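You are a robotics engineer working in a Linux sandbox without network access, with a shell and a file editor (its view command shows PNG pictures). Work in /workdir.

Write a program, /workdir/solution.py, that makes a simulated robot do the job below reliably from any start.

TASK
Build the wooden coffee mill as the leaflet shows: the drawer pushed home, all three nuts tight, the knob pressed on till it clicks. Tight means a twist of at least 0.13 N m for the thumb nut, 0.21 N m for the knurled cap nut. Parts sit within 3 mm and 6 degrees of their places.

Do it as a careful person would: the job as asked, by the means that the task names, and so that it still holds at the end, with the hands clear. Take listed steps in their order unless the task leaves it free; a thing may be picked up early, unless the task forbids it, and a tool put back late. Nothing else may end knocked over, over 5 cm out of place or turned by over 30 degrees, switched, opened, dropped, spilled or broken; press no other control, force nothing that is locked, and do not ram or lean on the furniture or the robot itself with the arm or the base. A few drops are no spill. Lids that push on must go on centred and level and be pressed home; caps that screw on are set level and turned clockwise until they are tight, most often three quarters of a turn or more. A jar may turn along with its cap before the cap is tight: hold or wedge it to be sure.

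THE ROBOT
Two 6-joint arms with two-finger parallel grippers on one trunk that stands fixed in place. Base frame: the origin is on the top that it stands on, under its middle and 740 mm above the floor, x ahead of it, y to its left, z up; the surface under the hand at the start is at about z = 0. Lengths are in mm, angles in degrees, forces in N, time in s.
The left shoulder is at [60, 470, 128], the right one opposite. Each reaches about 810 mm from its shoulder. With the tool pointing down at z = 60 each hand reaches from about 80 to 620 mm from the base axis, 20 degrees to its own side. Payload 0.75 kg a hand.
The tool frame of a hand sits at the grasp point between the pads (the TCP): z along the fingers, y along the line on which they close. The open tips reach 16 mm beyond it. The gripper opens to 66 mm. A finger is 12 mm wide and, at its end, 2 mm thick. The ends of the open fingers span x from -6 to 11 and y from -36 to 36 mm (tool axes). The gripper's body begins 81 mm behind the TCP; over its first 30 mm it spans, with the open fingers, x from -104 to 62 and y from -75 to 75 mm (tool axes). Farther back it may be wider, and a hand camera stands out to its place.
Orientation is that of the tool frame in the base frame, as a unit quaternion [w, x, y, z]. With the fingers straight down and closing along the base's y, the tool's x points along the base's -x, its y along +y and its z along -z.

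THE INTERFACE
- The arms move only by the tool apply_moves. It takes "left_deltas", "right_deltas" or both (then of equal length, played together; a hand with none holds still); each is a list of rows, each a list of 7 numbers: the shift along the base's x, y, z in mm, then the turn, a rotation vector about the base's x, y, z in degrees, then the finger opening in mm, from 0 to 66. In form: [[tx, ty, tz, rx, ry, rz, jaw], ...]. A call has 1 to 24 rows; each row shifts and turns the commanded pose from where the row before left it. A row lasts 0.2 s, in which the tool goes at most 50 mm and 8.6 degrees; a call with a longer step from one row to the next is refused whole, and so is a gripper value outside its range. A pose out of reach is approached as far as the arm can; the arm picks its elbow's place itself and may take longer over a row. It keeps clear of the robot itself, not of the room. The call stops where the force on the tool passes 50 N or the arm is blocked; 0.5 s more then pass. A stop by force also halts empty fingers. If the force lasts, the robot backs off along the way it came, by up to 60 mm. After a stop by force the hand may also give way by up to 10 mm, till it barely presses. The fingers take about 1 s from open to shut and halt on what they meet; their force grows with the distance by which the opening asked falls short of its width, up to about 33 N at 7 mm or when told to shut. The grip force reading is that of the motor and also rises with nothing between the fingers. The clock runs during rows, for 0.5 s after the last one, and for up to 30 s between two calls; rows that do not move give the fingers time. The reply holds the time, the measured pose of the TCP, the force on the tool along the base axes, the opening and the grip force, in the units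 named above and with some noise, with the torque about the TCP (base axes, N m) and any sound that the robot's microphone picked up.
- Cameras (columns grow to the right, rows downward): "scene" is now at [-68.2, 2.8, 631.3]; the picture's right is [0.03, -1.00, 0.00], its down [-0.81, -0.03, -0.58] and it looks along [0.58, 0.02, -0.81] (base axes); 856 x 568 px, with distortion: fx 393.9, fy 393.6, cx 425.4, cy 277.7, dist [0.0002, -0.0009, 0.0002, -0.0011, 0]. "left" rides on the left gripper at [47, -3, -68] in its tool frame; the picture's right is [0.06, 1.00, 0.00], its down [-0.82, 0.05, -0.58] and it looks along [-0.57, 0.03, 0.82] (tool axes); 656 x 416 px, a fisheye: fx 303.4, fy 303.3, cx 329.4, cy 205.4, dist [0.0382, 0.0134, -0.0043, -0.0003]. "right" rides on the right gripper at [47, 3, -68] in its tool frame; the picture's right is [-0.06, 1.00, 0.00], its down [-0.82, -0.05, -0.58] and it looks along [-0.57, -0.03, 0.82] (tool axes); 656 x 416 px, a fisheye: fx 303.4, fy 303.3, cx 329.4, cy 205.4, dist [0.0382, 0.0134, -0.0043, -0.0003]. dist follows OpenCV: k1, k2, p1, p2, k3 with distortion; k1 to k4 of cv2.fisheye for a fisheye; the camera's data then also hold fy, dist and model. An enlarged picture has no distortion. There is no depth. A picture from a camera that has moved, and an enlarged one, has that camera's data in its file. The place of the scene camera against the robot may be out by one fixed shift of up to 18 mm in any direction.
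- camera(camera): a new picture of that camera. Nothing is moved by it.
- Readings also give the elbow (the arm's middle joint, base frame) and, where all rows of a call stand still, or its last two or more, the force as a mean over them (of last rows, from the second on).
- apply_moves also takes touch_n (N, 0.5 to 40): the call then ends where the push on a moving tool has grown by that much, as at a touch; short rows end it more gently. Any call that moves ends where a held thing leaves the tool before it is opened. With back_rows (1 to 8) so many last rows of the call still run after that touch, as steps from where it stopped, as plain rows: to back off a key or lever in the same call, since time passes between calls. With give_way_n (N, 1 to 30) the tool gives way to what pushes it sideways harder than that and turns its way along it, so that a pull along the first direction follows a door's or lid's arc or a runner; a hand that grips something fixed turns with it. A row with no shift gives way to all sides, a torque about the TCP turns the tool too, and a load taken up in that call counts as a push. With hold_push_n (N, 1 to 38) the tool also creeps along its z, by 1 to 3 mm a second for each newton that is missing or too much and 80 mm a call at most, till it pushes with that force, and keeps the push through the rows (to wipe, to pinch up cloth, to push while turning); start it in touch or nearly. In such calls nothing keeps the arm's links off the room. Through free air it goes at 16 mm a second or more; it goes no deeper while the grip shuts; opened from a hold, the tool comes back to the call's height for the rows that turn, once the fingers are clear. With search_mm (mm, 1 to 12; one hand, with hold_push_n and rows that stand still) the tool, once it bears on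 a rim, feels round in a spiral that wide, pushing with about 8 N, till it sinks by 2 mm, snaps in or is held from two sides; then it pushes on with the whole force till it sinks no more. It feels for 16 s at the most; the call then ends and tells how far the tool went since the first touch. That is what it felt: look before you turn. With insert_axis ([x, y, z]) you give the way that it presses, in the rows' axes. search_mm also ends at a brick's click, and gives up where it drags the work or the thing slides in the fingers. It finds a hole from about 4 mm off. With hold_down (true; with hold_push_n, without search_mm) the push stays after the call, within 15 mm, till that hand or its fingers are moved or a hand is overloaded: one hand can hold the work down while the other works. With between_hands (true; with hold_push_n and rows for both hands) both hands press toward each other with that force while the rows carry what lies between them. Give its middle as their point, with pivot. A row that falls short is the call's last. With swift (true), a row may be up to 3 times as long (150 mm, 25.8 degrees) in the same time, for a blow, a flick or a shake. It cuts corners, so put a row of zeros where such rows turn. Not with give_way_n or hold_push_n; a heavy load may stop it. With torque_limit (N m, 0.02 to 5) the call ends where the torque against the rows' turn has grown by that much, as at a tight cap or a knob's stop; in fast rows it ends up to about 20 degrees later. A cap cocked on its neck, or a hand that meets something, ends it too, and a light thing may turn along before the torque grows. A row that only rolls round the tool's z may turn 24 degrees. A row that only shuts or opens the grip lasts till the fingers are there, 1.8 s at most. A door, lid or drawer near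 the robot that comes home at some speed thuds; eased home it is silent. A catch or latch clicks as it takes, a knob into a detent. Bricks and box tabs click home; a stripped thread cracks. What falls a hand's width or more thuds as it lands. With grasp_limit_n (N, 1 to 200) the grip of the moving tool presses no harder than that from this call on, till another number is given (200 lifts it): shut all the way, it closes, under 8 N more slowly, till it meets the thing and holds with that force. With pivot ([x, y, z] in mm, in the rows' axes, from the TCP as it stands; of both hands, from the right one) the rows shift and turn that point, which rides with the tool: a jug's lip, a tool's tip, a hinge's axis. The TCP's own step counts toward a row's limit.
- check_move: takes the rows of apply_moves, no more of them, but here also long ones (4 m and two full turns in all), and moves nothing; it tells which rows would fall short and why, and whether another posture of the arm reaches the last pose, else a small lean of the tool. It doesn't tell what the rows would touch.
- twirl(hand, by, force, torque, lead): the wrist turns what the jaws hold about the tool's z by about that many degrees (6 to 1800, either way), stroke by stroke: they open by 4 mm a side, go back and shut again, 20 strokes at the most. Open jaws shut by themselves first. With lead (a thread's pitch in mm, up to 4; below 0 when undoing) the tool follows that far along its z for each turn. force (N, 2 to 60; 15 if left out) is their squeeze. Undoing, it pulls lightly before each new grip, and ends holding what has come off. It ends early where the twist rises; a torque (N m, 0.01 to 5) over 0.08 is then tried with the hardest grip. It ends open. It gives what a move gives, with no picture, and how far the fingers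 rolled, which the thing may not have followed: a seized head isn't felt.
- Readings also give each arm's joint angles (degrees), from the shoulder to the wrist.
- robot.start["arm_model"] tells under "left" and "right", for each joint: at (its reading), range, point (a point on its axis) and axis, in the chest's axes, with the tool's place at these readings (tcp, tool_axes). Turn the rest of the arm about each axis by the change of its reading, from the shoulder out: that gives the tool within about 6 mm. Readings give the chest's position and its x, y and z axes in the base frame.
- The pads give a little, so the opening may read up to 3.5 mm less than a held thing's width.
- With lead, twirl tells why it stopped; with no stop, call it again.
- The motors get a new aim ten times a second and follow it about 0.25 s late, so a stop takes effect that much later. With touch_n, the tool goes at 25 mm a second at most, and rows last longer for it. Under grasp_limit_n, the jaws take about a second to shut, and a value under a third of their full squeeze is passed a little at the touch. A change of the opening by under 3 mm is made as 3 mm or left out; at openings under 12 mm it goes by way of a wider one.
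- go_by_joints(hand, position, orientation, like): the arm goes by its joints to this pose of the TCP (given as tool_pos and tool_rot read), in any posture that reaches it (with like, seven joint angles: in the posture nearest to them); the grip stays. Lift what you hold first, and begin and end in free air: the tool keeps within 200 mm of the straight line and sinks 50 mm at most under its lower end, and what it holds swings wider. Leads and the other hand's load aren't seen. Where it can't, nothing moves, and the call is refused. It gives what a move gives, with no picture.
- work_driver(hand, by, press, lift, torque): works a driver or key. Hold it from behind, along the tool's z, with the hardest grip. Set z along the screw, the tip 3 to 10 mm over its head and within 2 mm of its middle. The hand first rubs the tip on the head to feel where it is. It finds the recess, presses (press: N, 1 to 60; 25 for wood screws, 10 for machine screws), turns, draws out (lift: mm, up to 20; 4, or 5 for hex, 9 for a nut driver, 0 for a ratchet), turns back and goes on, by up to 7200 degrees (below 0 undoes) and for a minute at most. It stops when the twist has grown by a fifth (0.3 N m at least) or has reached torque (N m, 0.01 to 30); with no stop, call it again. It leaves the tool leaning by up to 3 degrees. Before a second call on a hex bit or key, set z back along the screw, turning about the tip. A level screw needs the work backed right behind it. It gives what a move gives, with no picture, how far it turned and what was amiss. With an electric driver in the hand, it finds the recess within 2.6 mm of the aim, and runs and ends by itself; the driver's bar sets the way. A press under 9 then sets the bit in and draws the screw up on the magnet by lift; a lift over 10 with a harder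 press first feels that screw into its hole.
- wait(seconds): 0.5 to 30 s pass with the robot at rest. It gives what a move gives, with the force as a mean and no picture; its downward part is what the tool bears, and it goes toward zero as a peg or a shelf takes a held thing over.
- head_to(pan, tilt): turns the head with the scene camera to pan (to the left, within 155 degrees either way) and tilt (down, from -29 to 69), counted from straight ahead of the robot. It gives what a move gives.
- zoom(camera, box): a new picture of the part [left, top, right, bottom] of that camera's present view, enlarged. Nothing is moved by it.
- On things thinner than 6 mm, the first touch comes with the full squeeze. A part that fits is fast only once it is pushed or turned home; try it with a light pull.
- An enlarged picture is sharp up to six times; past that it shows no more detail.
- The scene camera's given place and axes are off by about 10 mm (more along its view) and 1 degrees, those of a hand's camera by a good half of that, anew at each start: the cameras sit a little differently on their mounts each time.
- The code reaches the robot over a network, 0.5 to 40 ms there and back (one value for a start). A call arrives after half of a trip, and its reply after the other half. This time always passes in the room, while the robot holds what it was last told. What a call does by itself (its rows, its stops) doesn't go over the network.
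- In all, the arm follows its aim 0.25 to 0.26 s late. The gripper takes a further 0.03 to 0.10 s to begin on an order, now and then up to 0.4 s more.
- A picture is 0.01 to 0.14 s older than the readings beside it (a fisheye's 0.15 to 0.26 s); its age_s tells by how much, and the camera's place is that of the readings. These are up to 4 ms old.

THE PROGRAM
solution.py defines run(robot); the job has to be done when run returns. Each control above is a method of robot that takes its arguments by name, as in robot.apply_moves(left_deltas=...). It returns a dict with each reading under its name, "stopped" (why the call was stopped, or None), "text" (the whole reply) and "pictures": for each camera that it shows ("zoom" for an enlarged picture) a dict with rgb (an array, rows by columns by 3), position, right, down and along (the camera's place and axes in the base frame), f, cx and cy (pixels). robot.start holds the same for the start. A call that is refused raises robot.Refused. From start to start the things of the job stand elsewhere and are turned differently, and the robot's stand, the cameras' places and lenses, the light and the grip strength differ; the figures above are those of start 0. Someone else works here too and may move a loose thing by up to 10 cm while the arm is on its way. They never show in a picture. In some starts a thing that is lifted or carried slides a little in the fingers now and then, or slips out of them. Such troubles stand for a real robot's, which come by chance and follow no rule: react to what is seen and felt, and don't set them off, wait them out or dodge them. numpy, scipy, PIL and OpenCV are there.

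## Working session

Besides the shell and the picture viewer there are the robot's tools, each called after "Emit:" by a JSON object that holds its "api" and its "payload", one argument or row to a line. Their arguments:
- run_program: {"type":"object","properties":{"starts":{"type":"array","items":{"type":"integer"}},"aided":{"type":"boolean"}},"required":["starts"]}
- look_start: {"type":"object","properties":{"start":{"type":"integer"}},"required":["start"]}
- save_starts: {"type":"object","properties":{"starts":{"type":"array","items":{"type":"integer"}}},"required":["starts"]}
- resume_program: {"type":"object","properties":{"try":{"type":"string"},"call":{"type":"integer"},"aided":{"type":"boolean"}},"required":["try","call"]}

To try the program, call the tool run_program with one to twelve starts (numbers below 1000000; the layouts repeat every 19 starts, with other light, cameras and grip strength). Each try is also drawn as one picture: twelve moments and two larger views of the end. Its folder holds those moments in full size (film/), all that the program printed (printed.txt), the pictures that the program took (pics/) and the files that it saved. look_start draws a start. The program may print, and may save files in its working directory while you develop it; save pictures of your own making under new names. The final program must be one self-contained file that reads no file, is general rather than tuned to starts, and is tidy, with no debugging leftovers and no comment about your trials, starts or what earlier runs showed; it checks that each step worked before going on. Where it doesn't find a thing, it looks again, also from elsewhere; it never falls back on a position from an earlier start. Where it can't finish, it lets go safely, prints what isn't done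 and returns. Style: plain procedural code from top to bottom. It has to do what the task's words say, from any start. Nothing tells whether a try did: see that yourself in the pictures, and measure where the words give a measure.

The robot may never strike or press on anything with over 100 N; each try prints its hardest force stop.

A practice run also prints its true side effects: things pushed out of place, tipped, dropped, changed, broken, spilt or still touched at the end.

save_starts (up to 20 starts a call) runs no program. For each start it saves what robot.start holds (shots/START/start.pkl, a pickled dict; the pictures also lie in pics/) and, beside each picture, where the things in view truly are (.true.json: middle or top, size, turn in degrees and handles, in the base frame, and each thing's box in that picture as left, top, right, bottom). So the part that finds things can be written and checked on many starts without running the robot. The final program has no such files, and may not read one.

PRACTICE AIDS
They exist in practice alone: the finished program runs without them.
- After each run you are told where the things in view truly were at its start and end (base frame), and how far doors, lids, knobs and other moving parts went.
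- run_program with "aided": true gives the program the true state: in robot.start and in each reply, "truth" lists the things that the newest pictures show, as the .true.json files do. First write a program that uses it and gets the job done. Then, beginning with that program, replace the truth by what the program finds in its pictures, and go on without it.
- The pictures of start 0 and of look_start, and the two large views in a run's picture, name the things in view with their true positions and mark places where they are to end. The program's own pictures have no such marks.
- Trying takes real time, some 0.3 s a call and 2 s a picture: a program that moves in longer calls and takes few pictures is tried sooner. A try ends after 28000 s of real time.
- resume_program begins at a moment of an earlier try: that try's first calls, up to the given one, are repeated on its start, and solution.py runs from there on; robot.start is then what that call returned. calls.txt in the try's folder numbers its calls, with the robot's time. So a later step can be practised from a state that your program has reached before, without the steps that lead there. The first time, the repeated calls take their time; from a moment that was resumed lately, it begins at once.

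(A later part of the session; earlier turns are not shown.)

```bash
cd /workdir && cat src/j_seat.py && cat final.sh build.sh
```

```text
# ---------------------------------------------------------------- putting parts into the mill
# Each part's guide, its seat in the guide's frame, and the heights over the seat from which the hand looks.

CRANK_YAW = 60.0
HALF_IN = 42.0  # how far out the drawer still is when the fingers have to let go of it
DRAWER_WAY = ((HALF_IN, 0), (70, 0), (102, 0), (112, 22))  # how far out and how high it is as it comes in
SEATS = {
    'drawer': ('case', flat(0, -56, 12), ()),
    'shaft': ('case', flat(0, 0, 81, CRANK_YAW), (32, 14)),
    'ring': ('case', flat(0, 0, 88), (114, 18)),
    'hopper': ('case', flat(0, 0, 80), (122, 34)),
    'bridge': ('case', flat(0, 0, 136), (68, 39)),
    'thumb nut 1': ('case', flat(POSTS[0], 0, 146), (36, 17)),
    'thumb nut 2': ('case', flat(POSTS[1], 0, 146), (36, 17)),
    'collar': ('shaft', flat(0, 0, 65), (62,)),
    'wheel': ('shaft', flat(0, 0, 78), (52,)),
    'crank': ('shaft', flat(0, 0, 88), (46, 29)),
    'cap nut': ('shaft', flat(0, 0, 101.2), (36, 17)),
    'knob': ('crank', flat(CRANK_ARM, 0, 9), (42, 23)),
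}


def seat_of(name):
    guide, seat, _ = SEATS[name]
    return place_of(guide) @ seat


def in_case(at):
    return inv(place_of('case')) @ at


def mill_solids():
    """The case with the large parts that sit in it, in its own frame, and everything else that may hide them."""
    names = [name for name in ('drawer', 'hopper', 'bridge') if name in state['done']]
    solids = SHAPES['case'] + [body for name in names for body in placed(shape_of(name), things[name]['seat'])]
    return solids, all_but('case', *names)


def all_but(*names):
    return [body for name in things if name not in names and not missing([name])
            for body in placed(shape_of(name), place_of(name))]


def fit_mill(view, within, turn):
    """Where the case is in a picture, if it has been shifted and turned by so much at most, and how sure that is."""
    case = place_of('case')
    poses = spun(flat(*case[:2, 3], 0, yaw_of(case)), sorted(range(-turn, turn + 1, 7), key=abs))
    solids, others = mill_solids()
    return fit_near(solids, poses, view, within, (30, 30, 2, 0.4, 0.4, 10), others)


def see_mill(views, within=8):
    """Corrects the belief of where the case stands."""
    solids, others = mill_solids()
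    fits = [fit_near(solids, [place_of('case')], views[0], within, (8, 8, 2, 0.4, 0.4, 4), others)]
    if fits[0][1] < ENOUGH:
        fits.append(fit_mill(views[0], 40, 42))
    at, share = refine(solids, surest(fits)[0], views, (2, 2, 2, 0.4, 0.4, 1), others, (0.8, 0.5, 0.4))
    if share < 0.12:
        raise Failed('the case is not where it was')
    note_place('case', at=at)


def find_mill():
    """Finds the case again, where it may have been shifted and turned."""
    for hand in lookouts(carry(place_of('case'), 70 * Z), 250, 4, (15, 0, 30)):
        view = hand_view(hand)
        at, share = surest([fit_mill(view, 35, 42), fit_mill(view, 120, 84)])
        if share > ENOUGH:
            return note_place('case', at=at)
    raise Failed('the case is nowhere to be seen')


def see_seated(name, view, spread=(1, 1, 0.2, 0.5, 0.5, 6), within=2.0, yaws=(0,)):
    at, share = fit_near(shape_of(name), spun(place_of(name), yaws), view, within, spread, all_but(name))
    if share > 0.12:
        note_place(name, seat=in_case(at))
    return share


def sight(hand, name):
    """Looks at the held part and at where it is to go."""
    guide = SEATS[name][0]
    points = dots_of(name)
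    if guide != 'case':
        points = np.vstack([points, carry(seat_of(name), [[0, 0, -10], [0, 0, 20]])])
    close, whole = hand_view(hand, points, 10), hand_view(hand)
    if not see_in_hand(hand, name, close, 3):
        raise Failed(f'the {name} does not sit in the fingers as it should')
    see_mill([whole, close])
    if guide != 'case':
        see_seated(guide, close)


def lower_onto(hand, name, planned, heights, lowest=0.0):
    """Lines the held part up over its seat, with a look from each of these heights, and lowers it."""
    def aim(height):
        return lifted(tool_for(name, alike(name, seat_of(name), planned)), height)

    if size(gap(tool_now(hand), aim(heights[0]))) > 12:
        travel(hand, aim(heights[0] + 3))
    for height in heights:
        creep(hand, aim(height), -Z, 4.0, 25.0, 12.0)
        sight(hand, name)
    creep(hand, aim(heights[-1] - 3), -Z, 2.0)
    settle(hand, aim(heights[-1] - 3))
    creep(hand, aim(lowest), -Z, longest=6.0)


def height_of(name):
    """How high a part is over its seat."""
    return carry(inv(seat_of(name)), place_of(name)[:3, 3])[2]


def drawer_at(out, height=0.0):
    return seat_of('drawer') @ pose((0, -out, height))


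def plan_for(name, at):
    """The best way to bring a part from this place into the mill."""
    if name == 'drawer':
        goal = drawer_at(HALF_IN)
        return best_grip(name, at, goal[None], [drawer_at(*step) @ inv(goal) for step in DRAWER_WAY],
                         lambda grip: grip[1, 0] < 0)
    return best_grip(name, at, turned_ways(name, seat_of(name)), lifts(*np.linspace(3, SEATS[name][2][0] + 6, 4)),
                     lambda grip: 'nut' not in name or grip[2, 2] < -0.999, carry(place_of('case'), 110 * Z))


def ways_to_rest(name, spot):
    """Sets of poses in which to let go of a part at a spot. One that isn't upright may drop the last degrees."""
    kind, tilt = things[name]['kind'], tilt_of(place_of(name))

    def tipped(yaws, tilts):
        return on_spot(kind, [T for yaw in yaws for a in tilts for T in spun(flat(0, 0, 0, yaw) @ pose(turn=a * Y), ROUND)], spot)

    if tilt < 45:
        return [turned_ways(name, on_spot(kind, [flat(0, 0, 0, yaw_of(place_of(name)) + turn)], spot)[0])
                for turn in range(0, PERIOD.get(kind, 1), 60)]
    return ([tipped(ROUND, [0] if kind == 'shaft' else [0, 14])]
            + [tipped([yaw - 15, yaw + 15], [tilt] if tilt < 135 else [90, 102]) for yaw in range(0, 360, 60)])


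def plan_relay(name, onward):
    """The best way to set a part down elsewhere. onward gives the cost of going on from a place."""
    at = place_of(name)
    spots, tight = free_spots(name)
    far = from_shoulders(spots)
    giver = from_shoulders(at[:3, 3]).argmin()
    plans = [(np.inf,)]
    for taker in np.argsort(from_shoulders(seat_of(name)[:3, 3] if name == 'drawer' else state['work place'][:3, 3])):
        costs = (tight + np.linalg.norm(spots - at[:3, 3], axis=1) / 400 + beyond(far[giver], 480, 645)
                 + beyond(far[taker], 470, 555) + beyond(-far.min(0), -260, -180))
        for _ in range(3):
            spot = spots[costs.argmin()]
            if costs.min() >= min(plan[0] for plan in plans) - 2:
                break
            for goals in ways_to_rest(name, spot):
                cost, *plan = best_grip(name, at, goals, lifts(3, 30, 60))
                if cost + costs.min() < min(plan[0] for plan in plans):
                    plans.append((cost + costs.min() + onward(come_to_rest(name, plan[-1])), *plan))
            costs[np.linalg.norm(spots - spot, axis=1) < 60] = np.inf
    return min(plans, key=lambda plan: plan[0])


def relay(name, hand, grip, width, goal):
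    pick(hand, name, grip, width)
    set_down(hand, name, goal)


def take(name):
    """Takes a part up so that it can go into the mill, if need be by way of other places on the table."""
    for relays_left in (3, 2, 1, 0):
        if name == 'ring':
            see_lugs()
        cost, *plan = plan_for(name, place_of(name))
        if cost <= 8 or not relays_left:
            break
        detour, *first = plan_relay(name, lambda at: min(plan_for(name, at)[0], 60 + tilt_of(at) / 3))
        say('relay', name, cost, detour, first[:1], first and first[-1][:3, 3], first and tilt_of(first[-1]))
        if detour + (10 if name == 'shaft' else 2) >= cost:
            break
        relay(name, *first)
    if cost == np.inf:
        raise Failed(f'no grip brings the {name} into the mill')
    hand, grip, width, goal = plan
    say('=====', name, cost, hand, 'pitch', 180 - tilt_of(grip))
    pick(hand, name, grip, width)
    return hand, goal


def is_home(name, at):
    miss = gap(np.eye(4), inv(seat_of(name)) @ at)
    return (-miss[1] < 2.0 if name == 'drawer' else miss[2] < 3.5) and size(miss[3:5]) < 6


def look_at_seat(name):
    """Looks from the side whether a part is at its seat or over it. Returns its pose, if it is."""
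    seat, dots = in_case(seat_of(name)), carry(seat_of(name), all_dots(shape_of(name)))
    yaws = FACETS.get(things[name]['kind'], {'shaft': range(-30, 30, 10), 'crank': range(-9, 10, 3)}.get(name, [0]))
    shifts = np.arange(0, 90, 1.5)[:, None] * -Y if name == 'drawer' else np.arange(0, 22, 1.5)[:, None] * Z
    spread = (0.7, 3, 0.7, 1, 1, 1) if name == 'drawer' else (0.7, 0.7, 3, 3, 3, 10)
    point = carry(seat_of(name), (0, -15, 30)) if name == 'drawer' else dots[dots[:, 2] > dots[:, 2].max() - 20].mean(0)

    def in_sight(eye):
        return (~hidden(all_but(name), dots[::len(dots) // 150 + 1], eye)).mean()

    most = max(in_sight(point + 130 * (heading(side) + Z)) for side in ROUND[::3])
    fits = [(None, ENOUGH)]
    for hand in lookouts(point, 180, 4, (36, 24, 12, 0), suits=lambda eye: in_sight(eye) >= 0.6 * most):
        close = hand_view(hand, dots, 22)
        see_mill([hand_view(hand), close], 15)
        poses = [place_of('case') @ pose(shift) @ T for shift in shifts for T in spun(seat, yaws)]
        at, share = fit_among(shape_of(name), poses, close, 0.8, spread, all_but(name))
        say('SEAT', name, round(share, 2), gap(np.eye(4), inv(seat_of(name)) @ at))
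        if share > SURE or share > ENOUGH and is_home(name, at):
            return at
        fits.append((at, share))
    return surest(fits)[0]


def check_seat(name):
    """Makes sure that a part is home. If it isn't, notes where it has stuck."""
    at = look_at_seat(name)
    if at is None:
        note_lost(name)
        raise Failed(f'the {name} is not at its seat')
    if not is_home(name, at):
        note_place(name, **({'seat': in_case(at)} if name in FASTENED else {'at': at}))
        raise Failed(f'the {name} is not home')
    turn = yaw_of(inv(seat_of(name)) @ at) * (name in ('shaft', 'crank'))
    note_place(name, seat=in_case(seat_of(name) @ flat(0, 0, 0, turn)))


ENGAGED = {'shaft': 3, 'ring': 3, 'hopper': 8, 'bridge': 10, 'collar': 12, 'wheel': 4, 'crank': 5, 'knob': 11}
FASTENED = ('drawer', 'thumb nut 1', 'thumb nut 2', 'cap nut', 'knob')


def work_in(hand, name, planned):
    """Turns a perched part to and fro about its axis under a light push, till it sinks."""
    def aim(height, turn):
        return tool_for(name, alike(name, seat_of(name), planned) @ flat(0, 0, height, turn))

    perched = height_of(name)
    glide(hand, aim(perched - 6, 0), 2.0)
    for turn in (1.5, 3, 4.5, 2, 0, -1.5, -3, -4.5, -6, -7.5, -4, 0, 4, 6, 7.5):
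        glide(hand, aim(height_of(name), turn), 2.0)
        say('work in', turn, height_of(name))
        if height_of(name) < perched - 2.5:
            return creep(hand, aim(0, turn), -Z, longest=6.0)
    relax(hand)


def slide_on(name):
    hand, goal = take(name)
    for attempt in range(3):
        lower_onto(hand, name, goal, SEATS[name][2][-1 if attempt else 0:])
        if height_of(name) > ENGAGED[name]:
            checkpoint('perched')
            work_in(hand, name, goal)
        sight(hand, name)
        say('rel', gap(seat_of(name), alike(name, place_of(name), seat_of(name))))
        if height_of(name) < ENGAGED[name]:
            break
        rise(hand, 12)
    else:
        raise Failed(f'the {name} does not go on')
    let_go(hand, name, seat=in_case(alike(name, seat_of(name), place_of(name))))
    back_off(hand, 30)


def fingertips(point, pitches):
    """Poses with the shut fingertips at this point."""
    return np.array([pointing(point, yaw, pitch) @ pose(-TIP) for yaw in ROUND for pitch in pitches])


def easiest(hand, poses, backs, *but):
    """The easiest of these poses for the shut hand, coming in through these steps back: its cost, the hand, the pose."""
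    costs = mill_effort(hand, np.array(backs) @ poses[:, None], 0.0, *but)
    return costs.min(), hand, poses[costs.argmin()]


def drawer_out():
    return -carry(inv(seat_of('drawer')), place_of('drawer')[:3, 3])[1]


def put_drawer():
    """Sets the drawer's far end on the sill before the opening, and slides it in as far as the fingers allow."""
    def aim(out, height):
        return tool_for('drawer', drawer_at(out, height))

    hand, _ = take('drawer')
    travel(hand, aim(*DRAWER_WAY[-1]))
    sight(hand, 'drawer')
    for _ in range(3):
        glide(hand, aim(102, 6), 5.0)
        sight(hand, 'drawer')
        settle(hand, aim(96, 4.5), Z, 1.2)
        creep(hand, aim(95.5, -0.7), -Z, give=4.0)
        for out in (80, HALF_IN):
            creep(hand, aim(out, 0.2), place_of('case')[:3, 1], 3.0, 8.0, 16.0)
            sight(hand, 'drawer')
            say('rel', gap(np.eye(4), inv(seat_of('drawer')) @ place_of('drawer')))
            if drawer_out() > out + 10:
                break
        else:
            let_go(hand, 'drawer', seat=in_case(drawer_at(drawer_out())))
            return back_off(hand, 45)
        creep(hand, aim(106, 1), -place_of('case')[:3, 1], 4.0, 20.0, 25.0)
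    raise Failed('the drawer does not go into its opening')


def push_drawer():
    """Pushes the drawer home by its knob, with the shut fingers. Where it wedges, the push changes its slope."""
    inward, poses = place_of('case')[:3, 1], fingertips(carry(drawer_at(0), (0, -55, 16)), PITCHES)
    for _ in range(5):
        poses[:, :3, 3] += clearance(pair(FINGERS, 0), poses, placed(SHAPES['drawer'], drawer_at(0)))[:, None] * inward
    before = pose(-(drawer_out() + 10) * inward)
    backs = [np.eye(4), before, lifted(before, 40)]
    cost, hand, T = min((easiest(hand, poses, backs, 'drawer') for hand in HANDS), key=lambda plan: plan[0])
    if cost == np.inf:
        raise Failed('no hand gets in front of the drawer')
    say('push', cost, hand, 180 - tilt_of(T))
    park(other(hand))
    state['jaw'][hand] = 0
    travel(hand, lifted(before, 40) @ T)
    creep(hand, before @ T, -Z, 2.0)
    for lift in (1, 3, -1, 2):
        if creep(hand, pose(5 * inward) @ T, inward, longest=8.0, give=16.0) < 12:
            break
        say('JAM', lift)
        press(hand, angles_now(hand), 6 * inward + lift * Z)
        relax(hand)
    rise(hand, 15, -inward)
    back_off(hand, 50)


def keep_drawer_home():
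    """Pushes the drawer in again if it has crept out as the case was shaken."""
    for _ in range(3):
        at = look_at_seat('drawer')
        if at is None or carry(inv(seat_of('drawer')), at[:3, 3])[1] > -1.3:
            return
        note_place('drawer', seat=in_case(at))
        push_drawer()
        note_place('drawer', seat=SEATS['drawer'][1])
    raise Failed('it does not go home')
#!/bin/bash
# builds the clean solution.py: src without the say()/checkpoint() lines
cd /workdir && ./build.sh >/dev/null && python3 - <<'P'
import ast
src=open('solution.py').read(); drop=set()
for n in ast.walk(ast.parse(src)):
    if isinstance(n,ast.Expr) and isinstance(n.value,ast.Call) and getattr(n.value.func,'id','') in('say','checkpoint'):
        drop|=set(range(n.lineno,n.end_lineno+1))
out='\n'.join(l for i,l in enumerate(src.split('\n'),1) if i not in drop); ast.parse(out)
open('solution.py','w').write(out); print(len(out.split('\n')),'lines; longest',max(map(len,out.split('\n'))))
P
python3 chk.py
#!/bin/bash
# build.sh [extra files] : library + experiment -> solution.py
cd /workdir
python3 - "$@" <<'P'
import sys,glob
fs=[f for f in sorted(glob.glob('src/*.py'))]
open('solution.py','w').write('\n\n\n'.join(open(f).read().strip('\n') for f in fs+sys.argv[1:])+'\n')
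P
python3 -c "import ast;ast.parse(open('/workdir/solution.py').read())" && wc -l solution.py
```

```bash
cd /workdir && cat src/h_plan.py src/h_spots.py src/l_place.py
```

```text
# ---------------------------------------------------------------- choosing grips

ROUND = np.arange(0, 360, 15)
PITCHES = (0, -15, 15, -30, 30, 45)
LYING = tuple(side * pitch for pitch in (40, 50, 60, 75, 90, 105, 120) for side in (-1, 1))
UPENDED = tuple(side * pitch for pitch in (130, 140, 150, 175) for side in (-1, 1))


def grips(width, spots, turns, pitches, cost=0.0, pad=2.0):
    """Tool poses in a part's frame. A spot is x, y, the height of the fingertips' lowest corner, and a yaw."""
    return [(flat(0, 0, 0, turn) @ pointing((x, y, low + 5 * np.abs(heading(pitch)).sum()), yaw, pitch)
             @ pose((-pad, 0, 5 - TIP[2])), width, cost)
            for x, y, low, yaw in spots for turn in turns for pitch in pitches]


GRIPS = {
    'case': [grip for yaw in (0, -12, 12, -20, 20)
             for grip in grips(53.8, [(0, 0, 86, yaw)], (0, 180), (-40, -30, -15, 30, 38, 45), abs(yaw) / 12)],
    'drawer': grips(56, [(0, 14, 12, 90)], [0], PITCHES + (8, 22, 38)) + grips(56, [(0, 36, 12, 90)], [0], PITCHES, 1.0)
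    + grips(56, [(0, 36, 12, -90), (0, 70, 12, -90), (0, 70, 12, 90)], [0], PITCHES, 2.0),
    'shaft': grips(12, [(0, 0, 72, 0)], ROUND, PITCHES + LYING),
    'ring': grips(45.9, [(0, 0, 9.5, 0)], ROUND, PITCHES + LYING)
    + grips(45.9, [(0, 0, 3, yaw) for yaw in range(45, 136, 15)], (0, 180), UPENDED),
    'hopper': grips(3.2, [(0, -37.2, 37, 0), (0, 37.2, 37, 0)], ROUND, PITCHES + (-50, -40, 38, 55))
    + grips(3.4, [(0, -29.1, 0, 0), (0, 29.1, 0, 0)], ROUND, UPENDED),
    'bridge': grips(25.9, [(0, 0, 2, 0)], (0, 180), PITCHES)
    + grips(25.9, [(0, 0, 2, yaw) for yaw in (-30, -15, 15, 30)], (0, 180), PITCHES, 0.5),
    'thumb nut': grips(22.3, [(0, 0, 2.5, 0)], ROUND, PITCHES + LYING, pad=0),
    'collar': grips(20.8, [(0, 0, 2.5, 0)], ROUND, PITCHES + LYING),
    'wheel': grips(35, [(0, 0, 2, 0)], ROUND, PITCHES) + grips(35, [(0, 0, -0.5, 0)], ROUND, LYING, 1.0),
    'crank': grips(11.7, [(22, 0, 2, 0), (22, 0, 2, 180)], [0], PITCHES)
    + grips(21.9, [(0, 0, 2.5, yaw) for yaw in (-40, -20, 20, 40, 140, 160, 200, 220)], [0], PITCHES, 3.0),
    'cap nut': grips(23.5, [(0, 0, 2.5, 0)], ROUND, PITCHES + LYING, pad=0),
    'knob': grips(29.6, [(0, 0, 22, 0)], ROUND, PITCHES + LYING + UPENDED),
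}
PERIOD = {'case': 360, 'drawer': 360, 'crank': 360, 'ring': 180, 'bridge': 180, 'shaft': 60}  # the rest are round
LEVEL = 0.14  # how much the line on which the fingers close may slope
HOVER = 60.0  # how far back from a grip the hand first looks


def wide_for(width):
    return min(66.0, width + 14)


def loose_for(width):
    return min(66.0, width + 8)


def strain(hand, poses):
    """How awkward each pose is for the arm; without limit where it is out of reach."""
    q = angles_for(hand, poses)
    pitch = np.degrees(np.arccos(np.clip(-poses[..., 2, 2], -1, 1)))
    cost = ((np.maximum(48 - q[..., 2], 0) / 12) ** 2 + (pitch / 28) ** 2 + (q[..., 5] / 140) ** 4
            + (np.maximum(30 - q[..., 4], 0) / 10) ** 2)
    return np.where(within_reach(q), cost, np.inf)


def effort(hand, ways, opening, strangers, familiars, nearest):
    """The cost of each way, which is a row of tool poses: its strain, and how near it comes to things.

    The fingers are meant to come close to the familiars, but not nearer than the nearest.
    """
    cost = strain(hand, ways).max(1)
    good = np.flatnonzero(np.isfinite(cost))
    if len(good):
        poses = ways[good].reshape(-1, 4, 4)
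        _, first, again = np.unique(np.round(poses.reshape(-1, 16), 1) + 0.0, True, True, axis=0)
        poses = poses[first]
        room = np.minimum.reduce([clearance(hand_solids(opening), poses, strangers + ROBOT, 16.0),
                                  (clearance(pair(FINGERS, opening), poses, familiars, 5.0) - nearest + 1) * 4,
                                  clearance(PALM, poses, familiars, 16.0), clearance(PALM, poses, ROBOT, 32.0) - 16,
                                  forearm_room(hand, poses, strangers + familiars + ROBOT, 16.0)])
        room = room[again.ravel()].reshape(len(good), -1).min(1)
        cost[good] += np.where(room > 4, (np.maximum(16 - room, 0) / 5) ** 2, np.inf)
    return cost


def mill_effort(hand, ways, opening, *but):
    """The cost of each way to a place at the mill or on the table."""
    mill = [name for name in things if name == 'case' or 'seat' in things[name]]
    rest = [name for name in things if name not in mill]
    return effort(hand, ways, opening, solids_around(*mill, *but), solids_around(*rest, *but) + TABLE, 1.0)


def poor_sight(hand, poses, point):
    """The cost of having this point far from the middle of the camera's view."""
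    seen = unit(carry(inv(poses @ state['mount'][hand]), [point])[:, 0])
    return beyond(np.degrees(np.arccos(seen[:, 2])), 35, 60)


def pick_costs(hand, name, at, suits):
    """For each grip, the cost of taking the thing from this place. Grips that have been tried in vain cost more."""
    tools, widths, costs = map(np.array, zip(*GRIPS[things[name]['kind']]))
    costs[[not suits(tool) for tool in tools]] = np.inf
    tools = at @ tools
    ways = np.stack([tools @ pose(-back * Z) for back in np.linspace(0, HOVER, 4)], 1)
    costs[(np.abs(tools[:, 2, 1]) > LEVEL) | (tools[:, 2, 2] > -0.6)] = np.inf
    for tried in state['tried'].get((hand, name), []):
        costs += 3 * np.exp(-4 * ((tools - tried)[:, :3, :3] ** 2).sum((1, 2)))
    for width in set(widths):
        which = (widths == width) & np.isfinite(costs)
        costs[which] += effort(hand, ways[which], wide_for(width), solids_around(name),
                               placed(shape_of(name), at) + TABLE, -1.0)
    return costs


def turned_ways(name, at):
    return np.array([at @ flat(0, 0, 0, turn) for turn in range(0, 360, PERIOD.get(things[name]['kind'], 15))])


def best_grip(name, at, goals, backs, suits=lambda grip: True, watched=None):
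    """The cheapest way to bring a thing from a place to one of the goals: its cost, hand, grip, width and goal.

    backs are the steps from the goal through which it comes in; the camera is to see the watched point from the last.
    """
    kind = things[name]['kind']
    tools, widths, _ = map(np.array, zip(*GRIPS[kind]))
    plans = [(np.inf,)]
    for hand in HANDS:
        costs = pick_costs(hand, name, at, suits)
        for width in set(widths):
            which = np.flatnonzero((widths == width) & np.isfinite(costs))
            ways = np.array(backs) @ (goals[None] @ tools[which, None]).reshape(-1, 1, 4, 4)
            total = np.where(np.abs(ways[:, 0, 2, 1]) > LEVEL, np.inf, 0)
            total[total == 0] = mill_effort(hand, ways[total == 0], loose_for(width), name)
            if watched is not None:
                total += poor_sight(hand, ways[:, -1], watched)
            total = total.reshape(len(which), len(goals)) + costs[which, None]
            if len(which):
                i, j = np.unravel_index(total.argmin(), total.shape)
                plans.append((total[i, j], hand, tools[which[i]], width, goals[j]))
    return min(plans, key=lambda plan: plan[0])
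# ---------------------------------------------------------------- choosing places on the table

def loose_things():
    return [name for name, thing in things.items() if 'at' in thing and name != 'case']


def learn_table():
    """The table is only known to be there among the things and the robot's own feet."""
    feet = all_dots(ROBOT)
    dots = np.vstack([feet[feet[:, 0] > 0]] + [dots_of(name) for name in things if not missing([name])])
    state['table'] = cv2.convexHull(dots[dots[:, 2] < 30, :2].astype(np.float32))


def table_spots(margin):
    grid = [(x, y) for x in range(-450, 600, 15) for y in range(-390, 400, 15)]
    return np.array([(x, y, 0.0) for x, y in grid if cv2.pointPolygonTest(state['table'], (x, y), True) > margin])


def from_shoulders(points):
    """How far the points are from each of the shoulders, as seen from above."""
    return np.array([np.linalg.norm((points - state['shoulder'][hand])[..., :2], axis=-1) for hand in HANDS])


def nearer_hand(point):
    return HANDS[from_shoulders(point).argmin()]


def beyond(value, easy, most):
    """A cost that begins where the value is no longer easy, and has no limit past the most."""
    return np.where(value < most, 4 * (np.maximum(value - easy, 0) / (most - easy)) ** 2, np.inf)


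def skyline(solids):
    """The highest dot over each small patch of the table, as far as it may be in a hand's way."""
    dots = all_dots(solids)
    dots = dots[np.argsort(-dots[:, 2])]
    dots = dots[dots[:, 2] < 330]
    return dots[np.unique(np.round(dots[:, :2] / 14), axis=0, return_index=True)[1]]


def outside(points, x, y0, y1):
    """How far points are from a rectangle that reaches this far to both sides of the y axis."""
    u, v = points[..., 0], points[..., 1]
    return np.hypot(np.maximum(np.abs(u) - x, 0), np.maximum(np.maximum(y0 - v, v - y1), 0))


def room_to_work(dots, goals):
    """How much room the dots leave for sliding the case to each of the goals, and for putting the drawer in there."""
    now = place_of('case')
    seen, front = carry(inv(goals), dots), -80 if 'seat' in things['drawer'] else -64
    room = outside(seen, 68, front, 64) - 14 - 0.35 * dots[:, 2]
    if 'seat' not in things['drawer']:
        room = np.minimum(room, outside(seen, 29, -210, -56) - 20 - 0.45 * np.minimum(dots[:, 2], 130))
    steps = np.array([gap(now, goal) for goal in goals])
    for share in (0.2, 0.4, 0.6, 0.8):
        between = np.tile(now, (len(goals), 1, 1))
        between[:, :3, :3] = euler('Z', [yaw_of(now) + share * steps[:, 5]])
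        between[:, :3, 3] += share * steps[:, :3]
        room = np.minimum(room, outside(carry(inv(between), dots), 68, front, 64) - 10)
    return room


def can_take(name):
    return any(pick_costs(hand, name, place_of(name), lambda grip: True).min() < 6 for hand in HANDS)


def hemmed_in(goal):
    """The parts that no hand could take in their turn, if the mill were built at this place."""
    known, names = dict(things), set()
    note_place('case', at=goal)
    for name in SEATS:
        if 'at' in things[name] and not can_take(name):
            names.add(name)
        note_place(name, seat=in_case(seat_of(name)))
    things.update(known)
    return names


def work_places():
    """Places for the case, the handiest first, each with the parts that would be in the way."""
    now = place_of('case')
    spots = table_spots(55)
    spots = spots[(np.linalg.norm(spots - now[:3, 3], axis=1) < 240) & (from_shoulders(spots).min(0) < 490)
                  & (from_shoulders(spots).max(0) < 700)]
    goals = np.array([flat(*spot[:2], 0, yaw_of(now) + turn) for spot in [now[:3, 3], *spots] for turn in range(-90, 91, 15)])
    far = from_shoulders(carry(goals, [(0, 0, 0), (POSTS[0], 0, 0), (POSTS[1], 0, 0)]))
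    ways = np.array([[in_case(drawer_at(*step)) @ grip for step in DRAWER_WAY]
                     for grip, _, cost in GRIPS['drawer'] if not cost and grip[1, 2] > 0.2])
    fitting = {'cap nut': beyond(far[..., 0], 440, 492), 'thumb nut 1': beyond(far[..., 1], 455, 515),
               'thumb nut 2': beyond(far[..., 2], 455, 515), 'shaft': beyond(far[..., 0], 490, 640),
               'drawer': np.array([strain(hand, goals[:, None, None] @ ways).max(2).min(1) for hand in HANDS])}
    shift, turn = np.linalg.norm(goals[:, :2, 3] - now[:2, 3], axis=1), np.abs(wrap(bearing(goals[:, :3, 0].T) - yaw_of(now)))
    costs = (shift + turn > 1) * 2 + shift / 70 + turn / 35
    parts = [name for name in loose_things() if name in SEATS]
    for name in parts:
        relay = (from_shoulders(place_of(name)[:3, 3]) > (535 if 'nut' in name else 590)) * {'shaft': 6, 'drawer': 4}.get(name, 1.5)
        costs += (fitting.get(name, beyond(far[..., 0], 480, 600) / 2) + relay[:, None]).min(0)
    goals, costs = goals[np.isfinite(costs)], costs[np.isfinite(costs)]
    costs += beyond(-room_to_work(skyline(solids_around('case', *parts) + ROBOT), goals).min(1), -10, 5)
    rooms = {name: room_to_work(skyline(placed(shape_of(name), place_of(name))), goals).min(1) for name in parts}
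    for name, room in rooms.items():
        costs += np.minimum(beyond(-room, -25, 0) / 4, 3) * (4 if name == 'shaft' else 1)
    hopeless = hemmed_in(flat(2000, 0, 0))
    while costs.min(initial=np.inf) < np.inf:
        i = costs.argmin()
        hemmed = hemmed_in(goals[i]) - hopeless
        if all(map(can_take, hemmed)):
            yield goals[i], [name for name in parts if rooms[name][i] <= 0 or name in hemmed]
            costs[(np.abs(goals - goals[i]) < [0.01, 0.01, 0.01, 25]).all((1, 2))] = np.inf
        else:
            costs[np.linalg.norm(goals[:, :3, 3] - goals[i, :3, 3], axis=1) < 25] = np.inf


def free_spots(name):
    """Places with room to set this thing down, and a cost for how tight each is."""
    spots, dots = table_spots(25), skyline(solids_around(name) + ROBOT)
    own = all_dots(shape_of(name))
    radius = size(np.ptp(own, axis=0)[:2]) / 2
    room = (np.linalg.norm(spots[:, None, :2] - dots[:, :2], axis=-1) - 0.5 * np.minimum(dots[:, 2], 160)).min(1)
    room = np.minimum(room, 20 + room_to_work(spots, state['work place'][None])[0]) - radius
    return spots, beyond(-room, -45, -15)
# ---------------------------------------------------------------- the whole job

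ATTEMPTS = 10  # at each step


def shift_case():
    """Slides the case to a handier place, after moving the parts that are in the way. False if there is none."""
    for goal, blockers in work_places():
        state['work place'] = goal
        for name in blockers:
            if name == 'ring':
                see_lugs()
            cost, *plan = plan_relay(name, lambda at: 0)
            say('aside', name, cost, plan[:1])
            if cost < np.inf:
                relay(name, *plan)
        now = place_of('case')
        step = gap(now, goal)
        if size(step[[0, 1, 5]]) < 2:
            break
        backs = lifts(25) + [nudge(now, share * step) @ inv(goal) for share in np.linspace(0, 1, 9)]
        cost, *plan = best_grip('case', now, goal[None], backs)
        say('slide', goal[:2, 3], yaw_of(goal), 'from', place_of('case')[:2, 3], yaw_of(place_of('case')), cost, plan[:1])
        if cost < np.inf:
            slide_case(*plan)
            say('slid', gap(goal, place_of('case')), 'pitch', 180 - tilt_of(plan[1]))
            return True
    return False


def place_case():
    for _ in range(5):
        if not shift_case():
            break
    state['work place'] = place_of('case')


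def do_step(name):
    begun = 'seat' in things[name]
    if name in ('drawer', 'shaft') and not begun:
        place_case()
    if name == 'drawer':
        if not begun:
            put_drawer()
        push_drawer()
    elif name == 'knob':
        if not begun:
            put_knob()
        if not state['clicked']:
            press_knob()
        turn_crank(CRANK_YAW, 2.5)
    elif name in FASTENED:
        screw_on(name)
    elif not begun:
        slide_on(name)
    check_seat(name)


def put_aside(hand, name):
    """Sets a held part down on a free spot nearby, upright if the grip allows that."""
    at, kind = place_of(name), things[name]['kind']
    spots, costs = free_spots(name)
    costs += np.linalg.norm(spots - at[:3, 3], axis=1) / 300 + beyond(from_shoulders(spots)[HANDS.index(hand)], 450, 600)
    costs += beyond(-from_shoulders(spots).min(0), -260, -180)
    goals = on_spot(kind, [pointing(0 * Z, yaw, pitch) @ things[name]['held'][1]
                           for yaw in ROUND for pitch in range(-60, 61, 2)], spots[costs.argmin()])
    tilts = np.array([tilt_of(T) for T in goals])
    costs = tilts / 15 + np.abs(tilts[:, None] - RESTS[kind]).min(1) / (0.5 if kind == 'shaft' else 4)
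    ways = np.array(lifts(3)) @ tool_for(name, goals)[:, None]
    costs += np.minimum(mill_effort(hand, ways, loose_for(reading(hand, 'finger_gap'))), 500)
    set_down(hand, name, goals[costs.argmin()])


def free_hand(hand):
    """Empties the hand safely, and takes it out of the way."""
    name = held_by(hand)
    if name == 'case':
        let_go(hand, name, at=flat(*place_of(name)[:2, 3], 0, yaw_of(place_of(name))))
    elif name and reading(hand, 'finger_gap') < 5 and not see_in_hand(hand, name, hand_view(hand)):
        note_lost(name)
    elif name:
        if name == 'drawer' and size(gap(drawer_at(drawer_out()), place_of(name))) < 12 and drawer_out() < 100:
            glide(hand, tool_for(name, drawer_at(110, 2)), 5.0)
        rise(hand, 20)
        put_aside(hand, name)
    if reading(hand, 'finger_gap') > 3 and not state['jaw'][hand]:
        set_jaw(hand, loose_for(reading(hand, 'finger_gap') + 2))
    if clearance(hand_solids(opening_of(hand)), tool_now(hand)[None], solids_around() + TABLE)[0] < 20:
        back_off(hand, 50)


def recover(name):
    """After a mishap: frees the hands, and finds out where the mill and the part in question are now."""
    for hand in HANDS:
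        free_hand(hand)
    if 'trying' in state:
        key, tool = state.pop('trying')
        state['tried'].setdefault(key, []).append(tool)
    find_mill()
    if 'crank' in state['done']:
        see_crank()
    part = state.get('handled', name)
    if part == 'case':
        return
    near = things[part]['near'] if missing([part]) else place_of(part)[:3, 3]
    if 'at' in things[part]:
        try:
            for hand in lookouts(near, 220, 1):
                return see_on_table(hand, part, 15)
        except Failed:
            pass
    note_place(part, near=near)
    by_seat = part == name and size((near - seat_of(part)[:3, 3])[:2]) < 120 and near[2] > seat_of(part)[2, 3] - 6
    at = look_at_seat(part) if by_seat else None
    if at is None:
        search([part], near * [1, 1, 0])
    else:
        note_place(part, seat=in_case(at))


def run(robot):
    state.update(robot=robot, reading=robot.start, head=np.eye(4), clicked=False, done=[], tried={})
    learn_arms(robot.start)
    try:
        survey()
        checkpoint('surveyed')
        build()
    except (Failed, robot.Refused) as trouble:
        print(f'Stopped: {trouble}. Not done:', ', '.join(name for name in SEATS if name not in state['done']))
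    for hand in HANDS:
        try:
            free_hand(hand)
            park(hand)
        except (Failed, robot.Refused) as trouble:
            print(f'The {hand} hand is not clear: {trouble}')


def build():
    for name in SEATS:
        attempt = 0
        while name not in state['done']:
            try:
                if attempt:
                    recover(name)
                do_step(name)
                state['done'].append(name)
                state.pop('handled', None)
                checkpoint(name)
            except Failed as trouble:
                attempt += 1
                if attempt == ATTEMPTS:
                    raise
                print(f'Trying again, as {trouble}.')
                checkpoint('failed')
        if name in FASTENED[1:]:
            try:
                keep_drawer_home()
            except Failed as trouble:
                print(f'The drawer may have come out, and {trouble}.')
```

```bash
cd /workdir && cat src/f_move.py src/i_pick.py cp.py
```

```text
# ---------------------------------------------------------------- where things are, and moving among them
# things[name] has its kind and one of: at (on the table), seat (in the case's frame), held (the hand, and the pose in
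# its tool's frame), near (the point where it got lost).

things = {}
TABLE = [box(-1000, 1000, -1000, 1000, -200, 0, spacing=500)]
ROBOT = [body for y in (-470, 470) for body in (
    prism(polygon([108], 8, 22.5), 0, 24, flat(60, y, 0), spacing=6), box(-140, 0, y - 50, y + 50, 0, 75, spacing=8),
    lathe([(0, 0), (64, 0), (64, 165), (0, 165)], flat(60, y, 0), spacing=8))]
ROBOT += [lathe([(0, 0), (54, 0), (54, 8), (49, 8), (49, 50), (42, 75), (0, 75)], spacing=6),
          lathe([(0, 0), *[(25, z) for z in range(0, 621, 20)], (0, 620)], pose((0, 0, 40), (0, -19, 0)), spacing=8)]


class Failed(Exception):
    """A step could not be done."""


def place_of(name):
    thing = things[name]
    if 'seat' in thing:
        return things['case']['at'] @ thing['seat']
    if 'held' in thing:
        return tool_now(thing['held'][0]) @ thing['held'][1]
    return thing.get('at')


def note_place(name, **where):
    things[name] = dict(kind=things[name]['kind'], **where)


def note_lost(name):
    note_place(name, near=place_of(name)[:3, 3])


def shape_of(name):
    return SHAPES[things[name]['kind']]


def solids_around(*but):
    """Everything that stands on the table or sits in the mill."""
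    return [body for name, thing in things.items() if name not in but and ('at' in thing or 'seat' in thing)
            for body in placed(shape_of(name), place_of(name))]


def held_by(hand):
    return next((name for name, thing in things.items() if thing.get('held', [None])[0] == hand), None)


def opening_of(hand):
    return max(reading(hand, 'finger_gap'), state['jaw'][hand])


def other(hand):
    return HANDS[1 - HANDS.index(hand)]


def missing(names):
    return [name for name in names if place_of(name) is None]


def obstacles(hand):
    """What the hand has to keep clear of. A part that isn't found yet may stand anywhere on the table."""
    level = 100 if missing(['shaft']) else 40 if missing(SEATS) else 0
    return (solids_around() + ROBOT + placed(TABLE, pose(level * Z))
            + placed(hand_solids(opening_of(other(hand))), tool_now(other(hand))))


def forearm_room(hand, poses, others, enough):
    """How far the forearm stays from the others, for each pose of the tool."""
    angles, wrists = angles_for(hand, poses), poses @ pose(-state['links'][2] * Z)
    wrists[:, :3, :3] = euler('ZY', (angles[:, 0], angles[:, 1] + angles[:, 2]))
    return clearance(FOREARM, wrists, others, enough)


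def raised(hand, angles, height, radius=np.inf):
    """The same pose at least this high, drawn in toward the shoulder as far as that needs, and to within the radius."""
    T = tool_at(hand, angles)
    T[2, 3] = max(T[2, 3], height)
    inward = unit((state['shoulder'][hand] - T[:3, 3]) * [1, 1, 0])
    T[:3, 3] += max(stretch(angles) - radius, 0) * inward
    while angles_for(hand, T)[2] < min(angles[2], 35) - 1:
        T[:3, 3] += 5 * inward
    found = angles_for(hand, T)
    found[5] = angles[5] + wrap(found[5] - angles[5])
    return np.clip(found, np.minimum(LOWEST, angles), np.maximum(HIGHEST, angles))


def route(hand, goal):
    """Joint angles from here to the goal: the lowest way up, across and down that keeps clear of everything."""
    start, name = angles_now(hand), held_by(hand)
    moving = hand_solids(opening_of(hand)) + (placed(shape_of(name), things[name]['held'][1]) if name else [])
    others, ways = obstacles(hand), []
    lowest = min(tool_at(hand, angles)[2, 3] for angles in (start, goal))
    for radius, height in itertools.product((np.inf, 320, 240), (0, *np.arange(lowest + 20, 400, 30))):
        way = [start, raised(hand, start, height), raised(hand, start, height, radius),
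               raised(hand, goal, height, radius), raised(hand, goal, height), goal]
        way = way[:1] + [b for a, b in zip(way, way[1:]) if size(b - a) > 0.01 or b is goal]
        samples = np.vstack([np.linspace(a, b, int(np.abs(b - a).max() / 2.5) + 2) for a, b in zip(way, way[1:])])
        poses = tool_at(hand, samples)
        room = np.minimum(clearance(moving, poses, others, 35.0), forearm_room(hand, poses, others, 35.0))
        need = 30.0
        for end in (0, -1):
            need = np.minimum(need, room[end] - 2 + 0.2 * np.linalg.norm(poses[:, :3, 3] - poses[end, :3, 3], axis=1))
        if (room >= need).all():
            return way
        if (room > np.minimum(need - 5, 3)).all():
            ways.append(((room - need).min(), way))
    if not ways:
        raise Failed(f'the {hand} arm finds no way')
    return max(ways, key=lambda entry: entry[0])[1]


def travel(hand, T):
    """Takes the tool through free air to about this pose."""
    for _ in range(3):
        way = route(hand, angles_for(hand, T))
        reply = follow(hand, way, 30.0 if held_by(hand) else 42.0, keep=0.6)
        miss = gap(tool_now(hand), T)
        if not reply['stopped'] and size(miss[:3]) < 25 and size(miss[3:]) < 8:
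            return
    raise Failed(f'the {hand} arm does not get through')


def glide(hand, T, step=15.0):
    """Moves the tool to this pose on a straight line, by so many mm a row."""
    start = tool_now(hand)
    move = gap(start, T)
    count = int(max(size(move[:3]) / step, size(move[3:]) / 5)) + 1
    way = angles_for(hand, np.array([nudge(start, move * k / count) for k in range(count + 1)]))
    way[:, 5] = np.clip(np.unwrap(way[:, 5], period=360), LOWEST[5] - 4, HIGHEST[5] + 4)
    return follow(hand, way)


def settle(hand, T, direction=Z, within=0.7, tries=5):
    """Corrects the tool's pose until it lies on the line through T that has this direction."""
    for _ in range(tries):
        miss = gap(tool_now(hand), T)
        along = miss[:3] @ direction
        if size(miss[:3] - along * direction) < within and abs(along) < 2.5 and size(miss[3:]) < 1:
            break
        glide(hand, pose(-np.clip(along, -1.5, 1.5) * direction) @ T, 5.0)


def creep(hand, T, direction, within=1.0, longest=12.0, give=7.0):
    """Closes in on T along the direction in ever shorter steps, and keeps to the line meanwhile.

    The arm is a spring: where it is held up by so many mm, it eases off again. Returns how far it is short.
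    """
    def short():
        return (T[:3, 3] - tool_now(hand)[:3, 3]) @ direction

    lag = 0.0
    for _ in range(40):
        before = short()
        if before < within:
            break
        step = min(longest, max(0.7 * before, min(before, 3.0), lag / 2))
        stopped = glide(hand, pose((step - before) * direction) @ T, max(step / 3, 1.5))['stopped']
        lag = max(0.0, lag + step - before + short())
        if stopped or lag > give and before - short() < 0.3 * step:
            relax(hand)
            break
    return short()


def rise(hand, height, direction=Z):
    """Moves the tool straight away by at least this much."""
    goal = pose((height + 3) * direction) @ tool_now(hand)
    for _ in range(4):
        if (goal[:3, 3] - tool_now(hand)[:3, 3]) @ direction > 6:
            glide(hand, goal, 8.0)


def back_off(hand, length):
    rise(hand, length, -tool_now(hand)[:3, 2])


def set_jaw(hand, opening, **options):
    state['jaw'][hand] = float(np.clip(opening, 0, 66))
    return play(hand, [STILL] * 3, **options)


def park(hand):
    T = pointing(state['shoulder'][hand] * [1, 1, 0] + [260, 0, 230], 0, 10)
    if size(gap(tool_now(hand), T)[:3]) > 40:
        travel(hand, T)
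# ---------------------------------------------------------------- taking things up and setting them down

FACETS = {'thumb nut': (0, 10, 20), 'cap nut': (0, 10, 20), 'wheel': (0, 12, 24)}  # yaws at which to seek the knurls


def dots_of(name):
    return carry(place_of(name), all_dots(shape_of(name)))


def turned_by_lugs(at, view):
    """The ring's pose with its lugs where the picture shows them; among all its edges they count for little."""
    body, *lugs = SHAPES['ring']
    others, scale = placed([body], at) + solids_around('ring'), pixels_per_mm(view, at[:3, 3])
    shifts = 0.3 * scale * np.stack(np.meshgrid([-1, 0, 1], [-1, 0, 1]), -1).reshape(-1, 1, 2)

    def score(yaw):
        T = at @ flat(0, 0, 0, yaw)
        pixels, normals = edge_pixels(view, T, *visible_edges(lugs, T, view, others))
        found = (agreement(view, pixels + shifts, normals, 0.2 * scale) - 0.3).sum(1).max()
        believed = (0.5 if len(pixels) > 25 else 1.5) * np.exp(-(yaw / 4) ** 2)
        return found / np.sqrt(len(pixels) + 40) + believed

    say('lugs', *max(((yaw, round(score(yaw), 1)) for yaw in np.arange(-90, 90, 1.5)), key=lambda p: p[1]))
    return at @ flat(0, 0, 0, max(np.arange(-90, 90, 1.5), key=score))


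def see_on_table(hand, name, within):
    """Looks at a thing near where it is believed to be, and corrects that belief."""
    state['handled'] = name
    view = hand_view(hand, dots_of(name), within * 0.7)
    at, share = fit_near(shape_of(name), spun(place_of(name), FACETS.get(things[name]['kind'], [0])), view, within,
                         ON_TABLE, solids_around(name))
    if share < FAIR:
        raise Failed(f'the {name} is not where it was')
    note_place(name, at=turned_by_lugs(at, view) if name == 'ring' else at)


def see_lugs():
    """The ring's lugs show only from close by, and its grip depends on them."""
    for hand in lookouts(place_of('ring')[:3, 3], 170, 2, (15, 0, 30)):
        see_on_table(hand, 'ring', 20)


def see_in_hand(hand, name, view, within=5.0):
    """Corrects the belief of how a thing sits in the fingers, where it may slide or swing. False if it isn't seen."""
    tool, others, yaws = tool_now(hand), solids_around(name), FACETS.get(things[name]['kind'], [0])
    at, share = fit_near(shape_of(name), spun(place_of(name), yaws), view, within, (4, 4, 4, 4, 4, 4), others)
    if share < 0.75 * max(things[name].get('share', 0.4), 0.33):
        poses = [T for swing in range(-40, 41, 10) for out in (-5, 0, 5, 10)
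                 for T in spun(tool @ pose((0, 0, out), (0, swing, 0)) @ state['gripped'], yaws)]
        moved = fit_near(shape_of(name), poses, hand_view(hand, dots_of(name), 18), 12, (6, 4, 6, 4, 10, 4), others)
        if moved[1] > 1.15 * max(share, ENOUGH):
            at, share = moved
    if share > FAIR:
        note_place(name, held=(hand, inv(tool) @ at), share=share)
    return share > FAIR


def alike(name, at, wanted):
    """The thing's pose with that turn about its axis, among those that make no difference, nearest to the wanted."""
    turn = yaw_of(inv(at) @ wanted)
    period = PERIOD.get(things[name]['kind'])
    return at @ flat(0, 0, 0, turn - wrap(turn, period) if period else turn)


def grasp(hand, name, grip, width):
    planned, dots = place_of(name), carry(inv(grip), all_dots(shape_of(name)))
    near = np.clip(TIP[2] - dots[np.abs(dots[:, 0]) < 10, 2].min() + 11, 22, 36)  # where the tips are still clear of it
    state.update(handled=name, trying=((hand, name), planned @ grip))

    def aim(back):
        return alike(name, place_of(name), planned) @ grip @ pose(-back * Z)

    park(other(hand))
    state['jaw'][hand] = wide_for(width)
    travel(hand, aim(HOVER))
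    see_on_table(hand, name, 20)
    if size(gap(planned @ grip, aim(0))[3:]) > 15:
        raise Failed(f'the {name} is turned otherwise than it seemed')
    glide(hand, aim(near))
    see_on_table(hand, name, 5)
    if size(carry(inv(aim(0)), tool_now(hand)[:3, 3])[:2]) > 3:
        settle(hand, aim(near - 3), aim(0)[:3, 2], 2.0)
    if creep(hand, aim(0), aim(0)[:3, 2]) > 5:
        raise Failed(f'the fingers do not get round the {name}')
    set_jaw(hand, 0, grasp_limit_n=200)
    if not width - 5 < reading(hand, 'finger_gap') < width + 3:
        raise Failed(f'the fingers did not shut on the {name}')
    state['gripped'] = inv(tool_now(hand)) @ place_of(name)
    note_place(name, held=(hand, state['gripped']))
    del state['trying']


def pick(hand, name, grip, width):
    grasp(hand, name, grip, width)
    rise(hand, 25)
    see_in_hand(hand, name, hand_view(hand, dots_of(name), 6))


def let_go(hand, name, **where):
    relax(hand)
    note_place(name, **where)
    set_jaw(hand, loose_for(reading(hand, 'finger_gap') + 2))


def tool_for(name, at):
    """The pose of the tool that has the held thing at this place."""
    return at @ inv(things[name]['held'][1])


def set_down(hand, name, at):
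    travel(hand, lifted(tool_for(name, at), 25))
    creep(hand, tool_for(name, lifted(at, -2)), -Z, give=4.0)
    let_go(hand, name, at=come_to_rest(name, place_of(name)))
    back_off(hand, 40)


def slide_case(hand, grip, width, goal):
    """The case is too heavy to carry, so it is slid over the table."""
    grasp(hand, 'case', grip, width)
    level, lead, firm = np.array([1, 1, 0, 0, 0, 1]), np.zeros(6), reading(hand, 'finger_gap')
    for _ in range(20):
        start = tool_now(hand)
        step = gap(start, tool_for('case', goal)) * level
        if size(step[:3]) < 4 and abs(step[5]) < 3 or size(lead[:3]) > 70 or reading(hand, 'finger_gap') < firm - 2.5:
            break
        step /= max(1, size(step[:3]) / 25, abs(step[5]) / 15)
        glide(hand, nudge(start, step), 5.0)
        lead += step - gap(start, tool_now(hand)) * level
    at = place_of('case')
    let_go(hand, 'case', at=flat(*at[:2, 3], 0, yaw_of(at)))
    back_off(hand, 90)
    find_mill()
exec(open('/workdir/dev.py').read())
import copy
def say(*a): print(*a)
def checkpoint(*a): pass
def at_cp(run,n):
    d=pickle.load(open(rundir(run)+f'/cp{n}.pkl','rb')); things.clear(); state.clear(); things.update(d['things']); state.update(d['state'])
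    state['reading']=[c[3] for c in logof(run)['calls'] if c[0]<=n and 'left_tool_pos' in c[3]][-1]
def plot(extra=(),out='m.png'):
    im=np.full((900,1300,3),255,np.uint8); P=lambda p:(int(650-p[1]),int(700-p[0]))
    cv2.polylines(im,[np.array([P(p) for p in state['table'][:,0]])],True,(0,200,0))
    for c,S in [((0,0,0),solids_around()+ROBOT)]+[((255,0,0),e) for e in extra]:
        for p in all_dots(S): cv2.circle(im,P(p),0,c)
    for n in things:
        if 'at' in things[n]: cv2.putText(im,n,P(place_of(n)[:3,3]+[0,-20,0]),0,.5,(0,0,255))
    Image.fromarray(im).resize((975,675),Image.LANCZOS).save(out)
```

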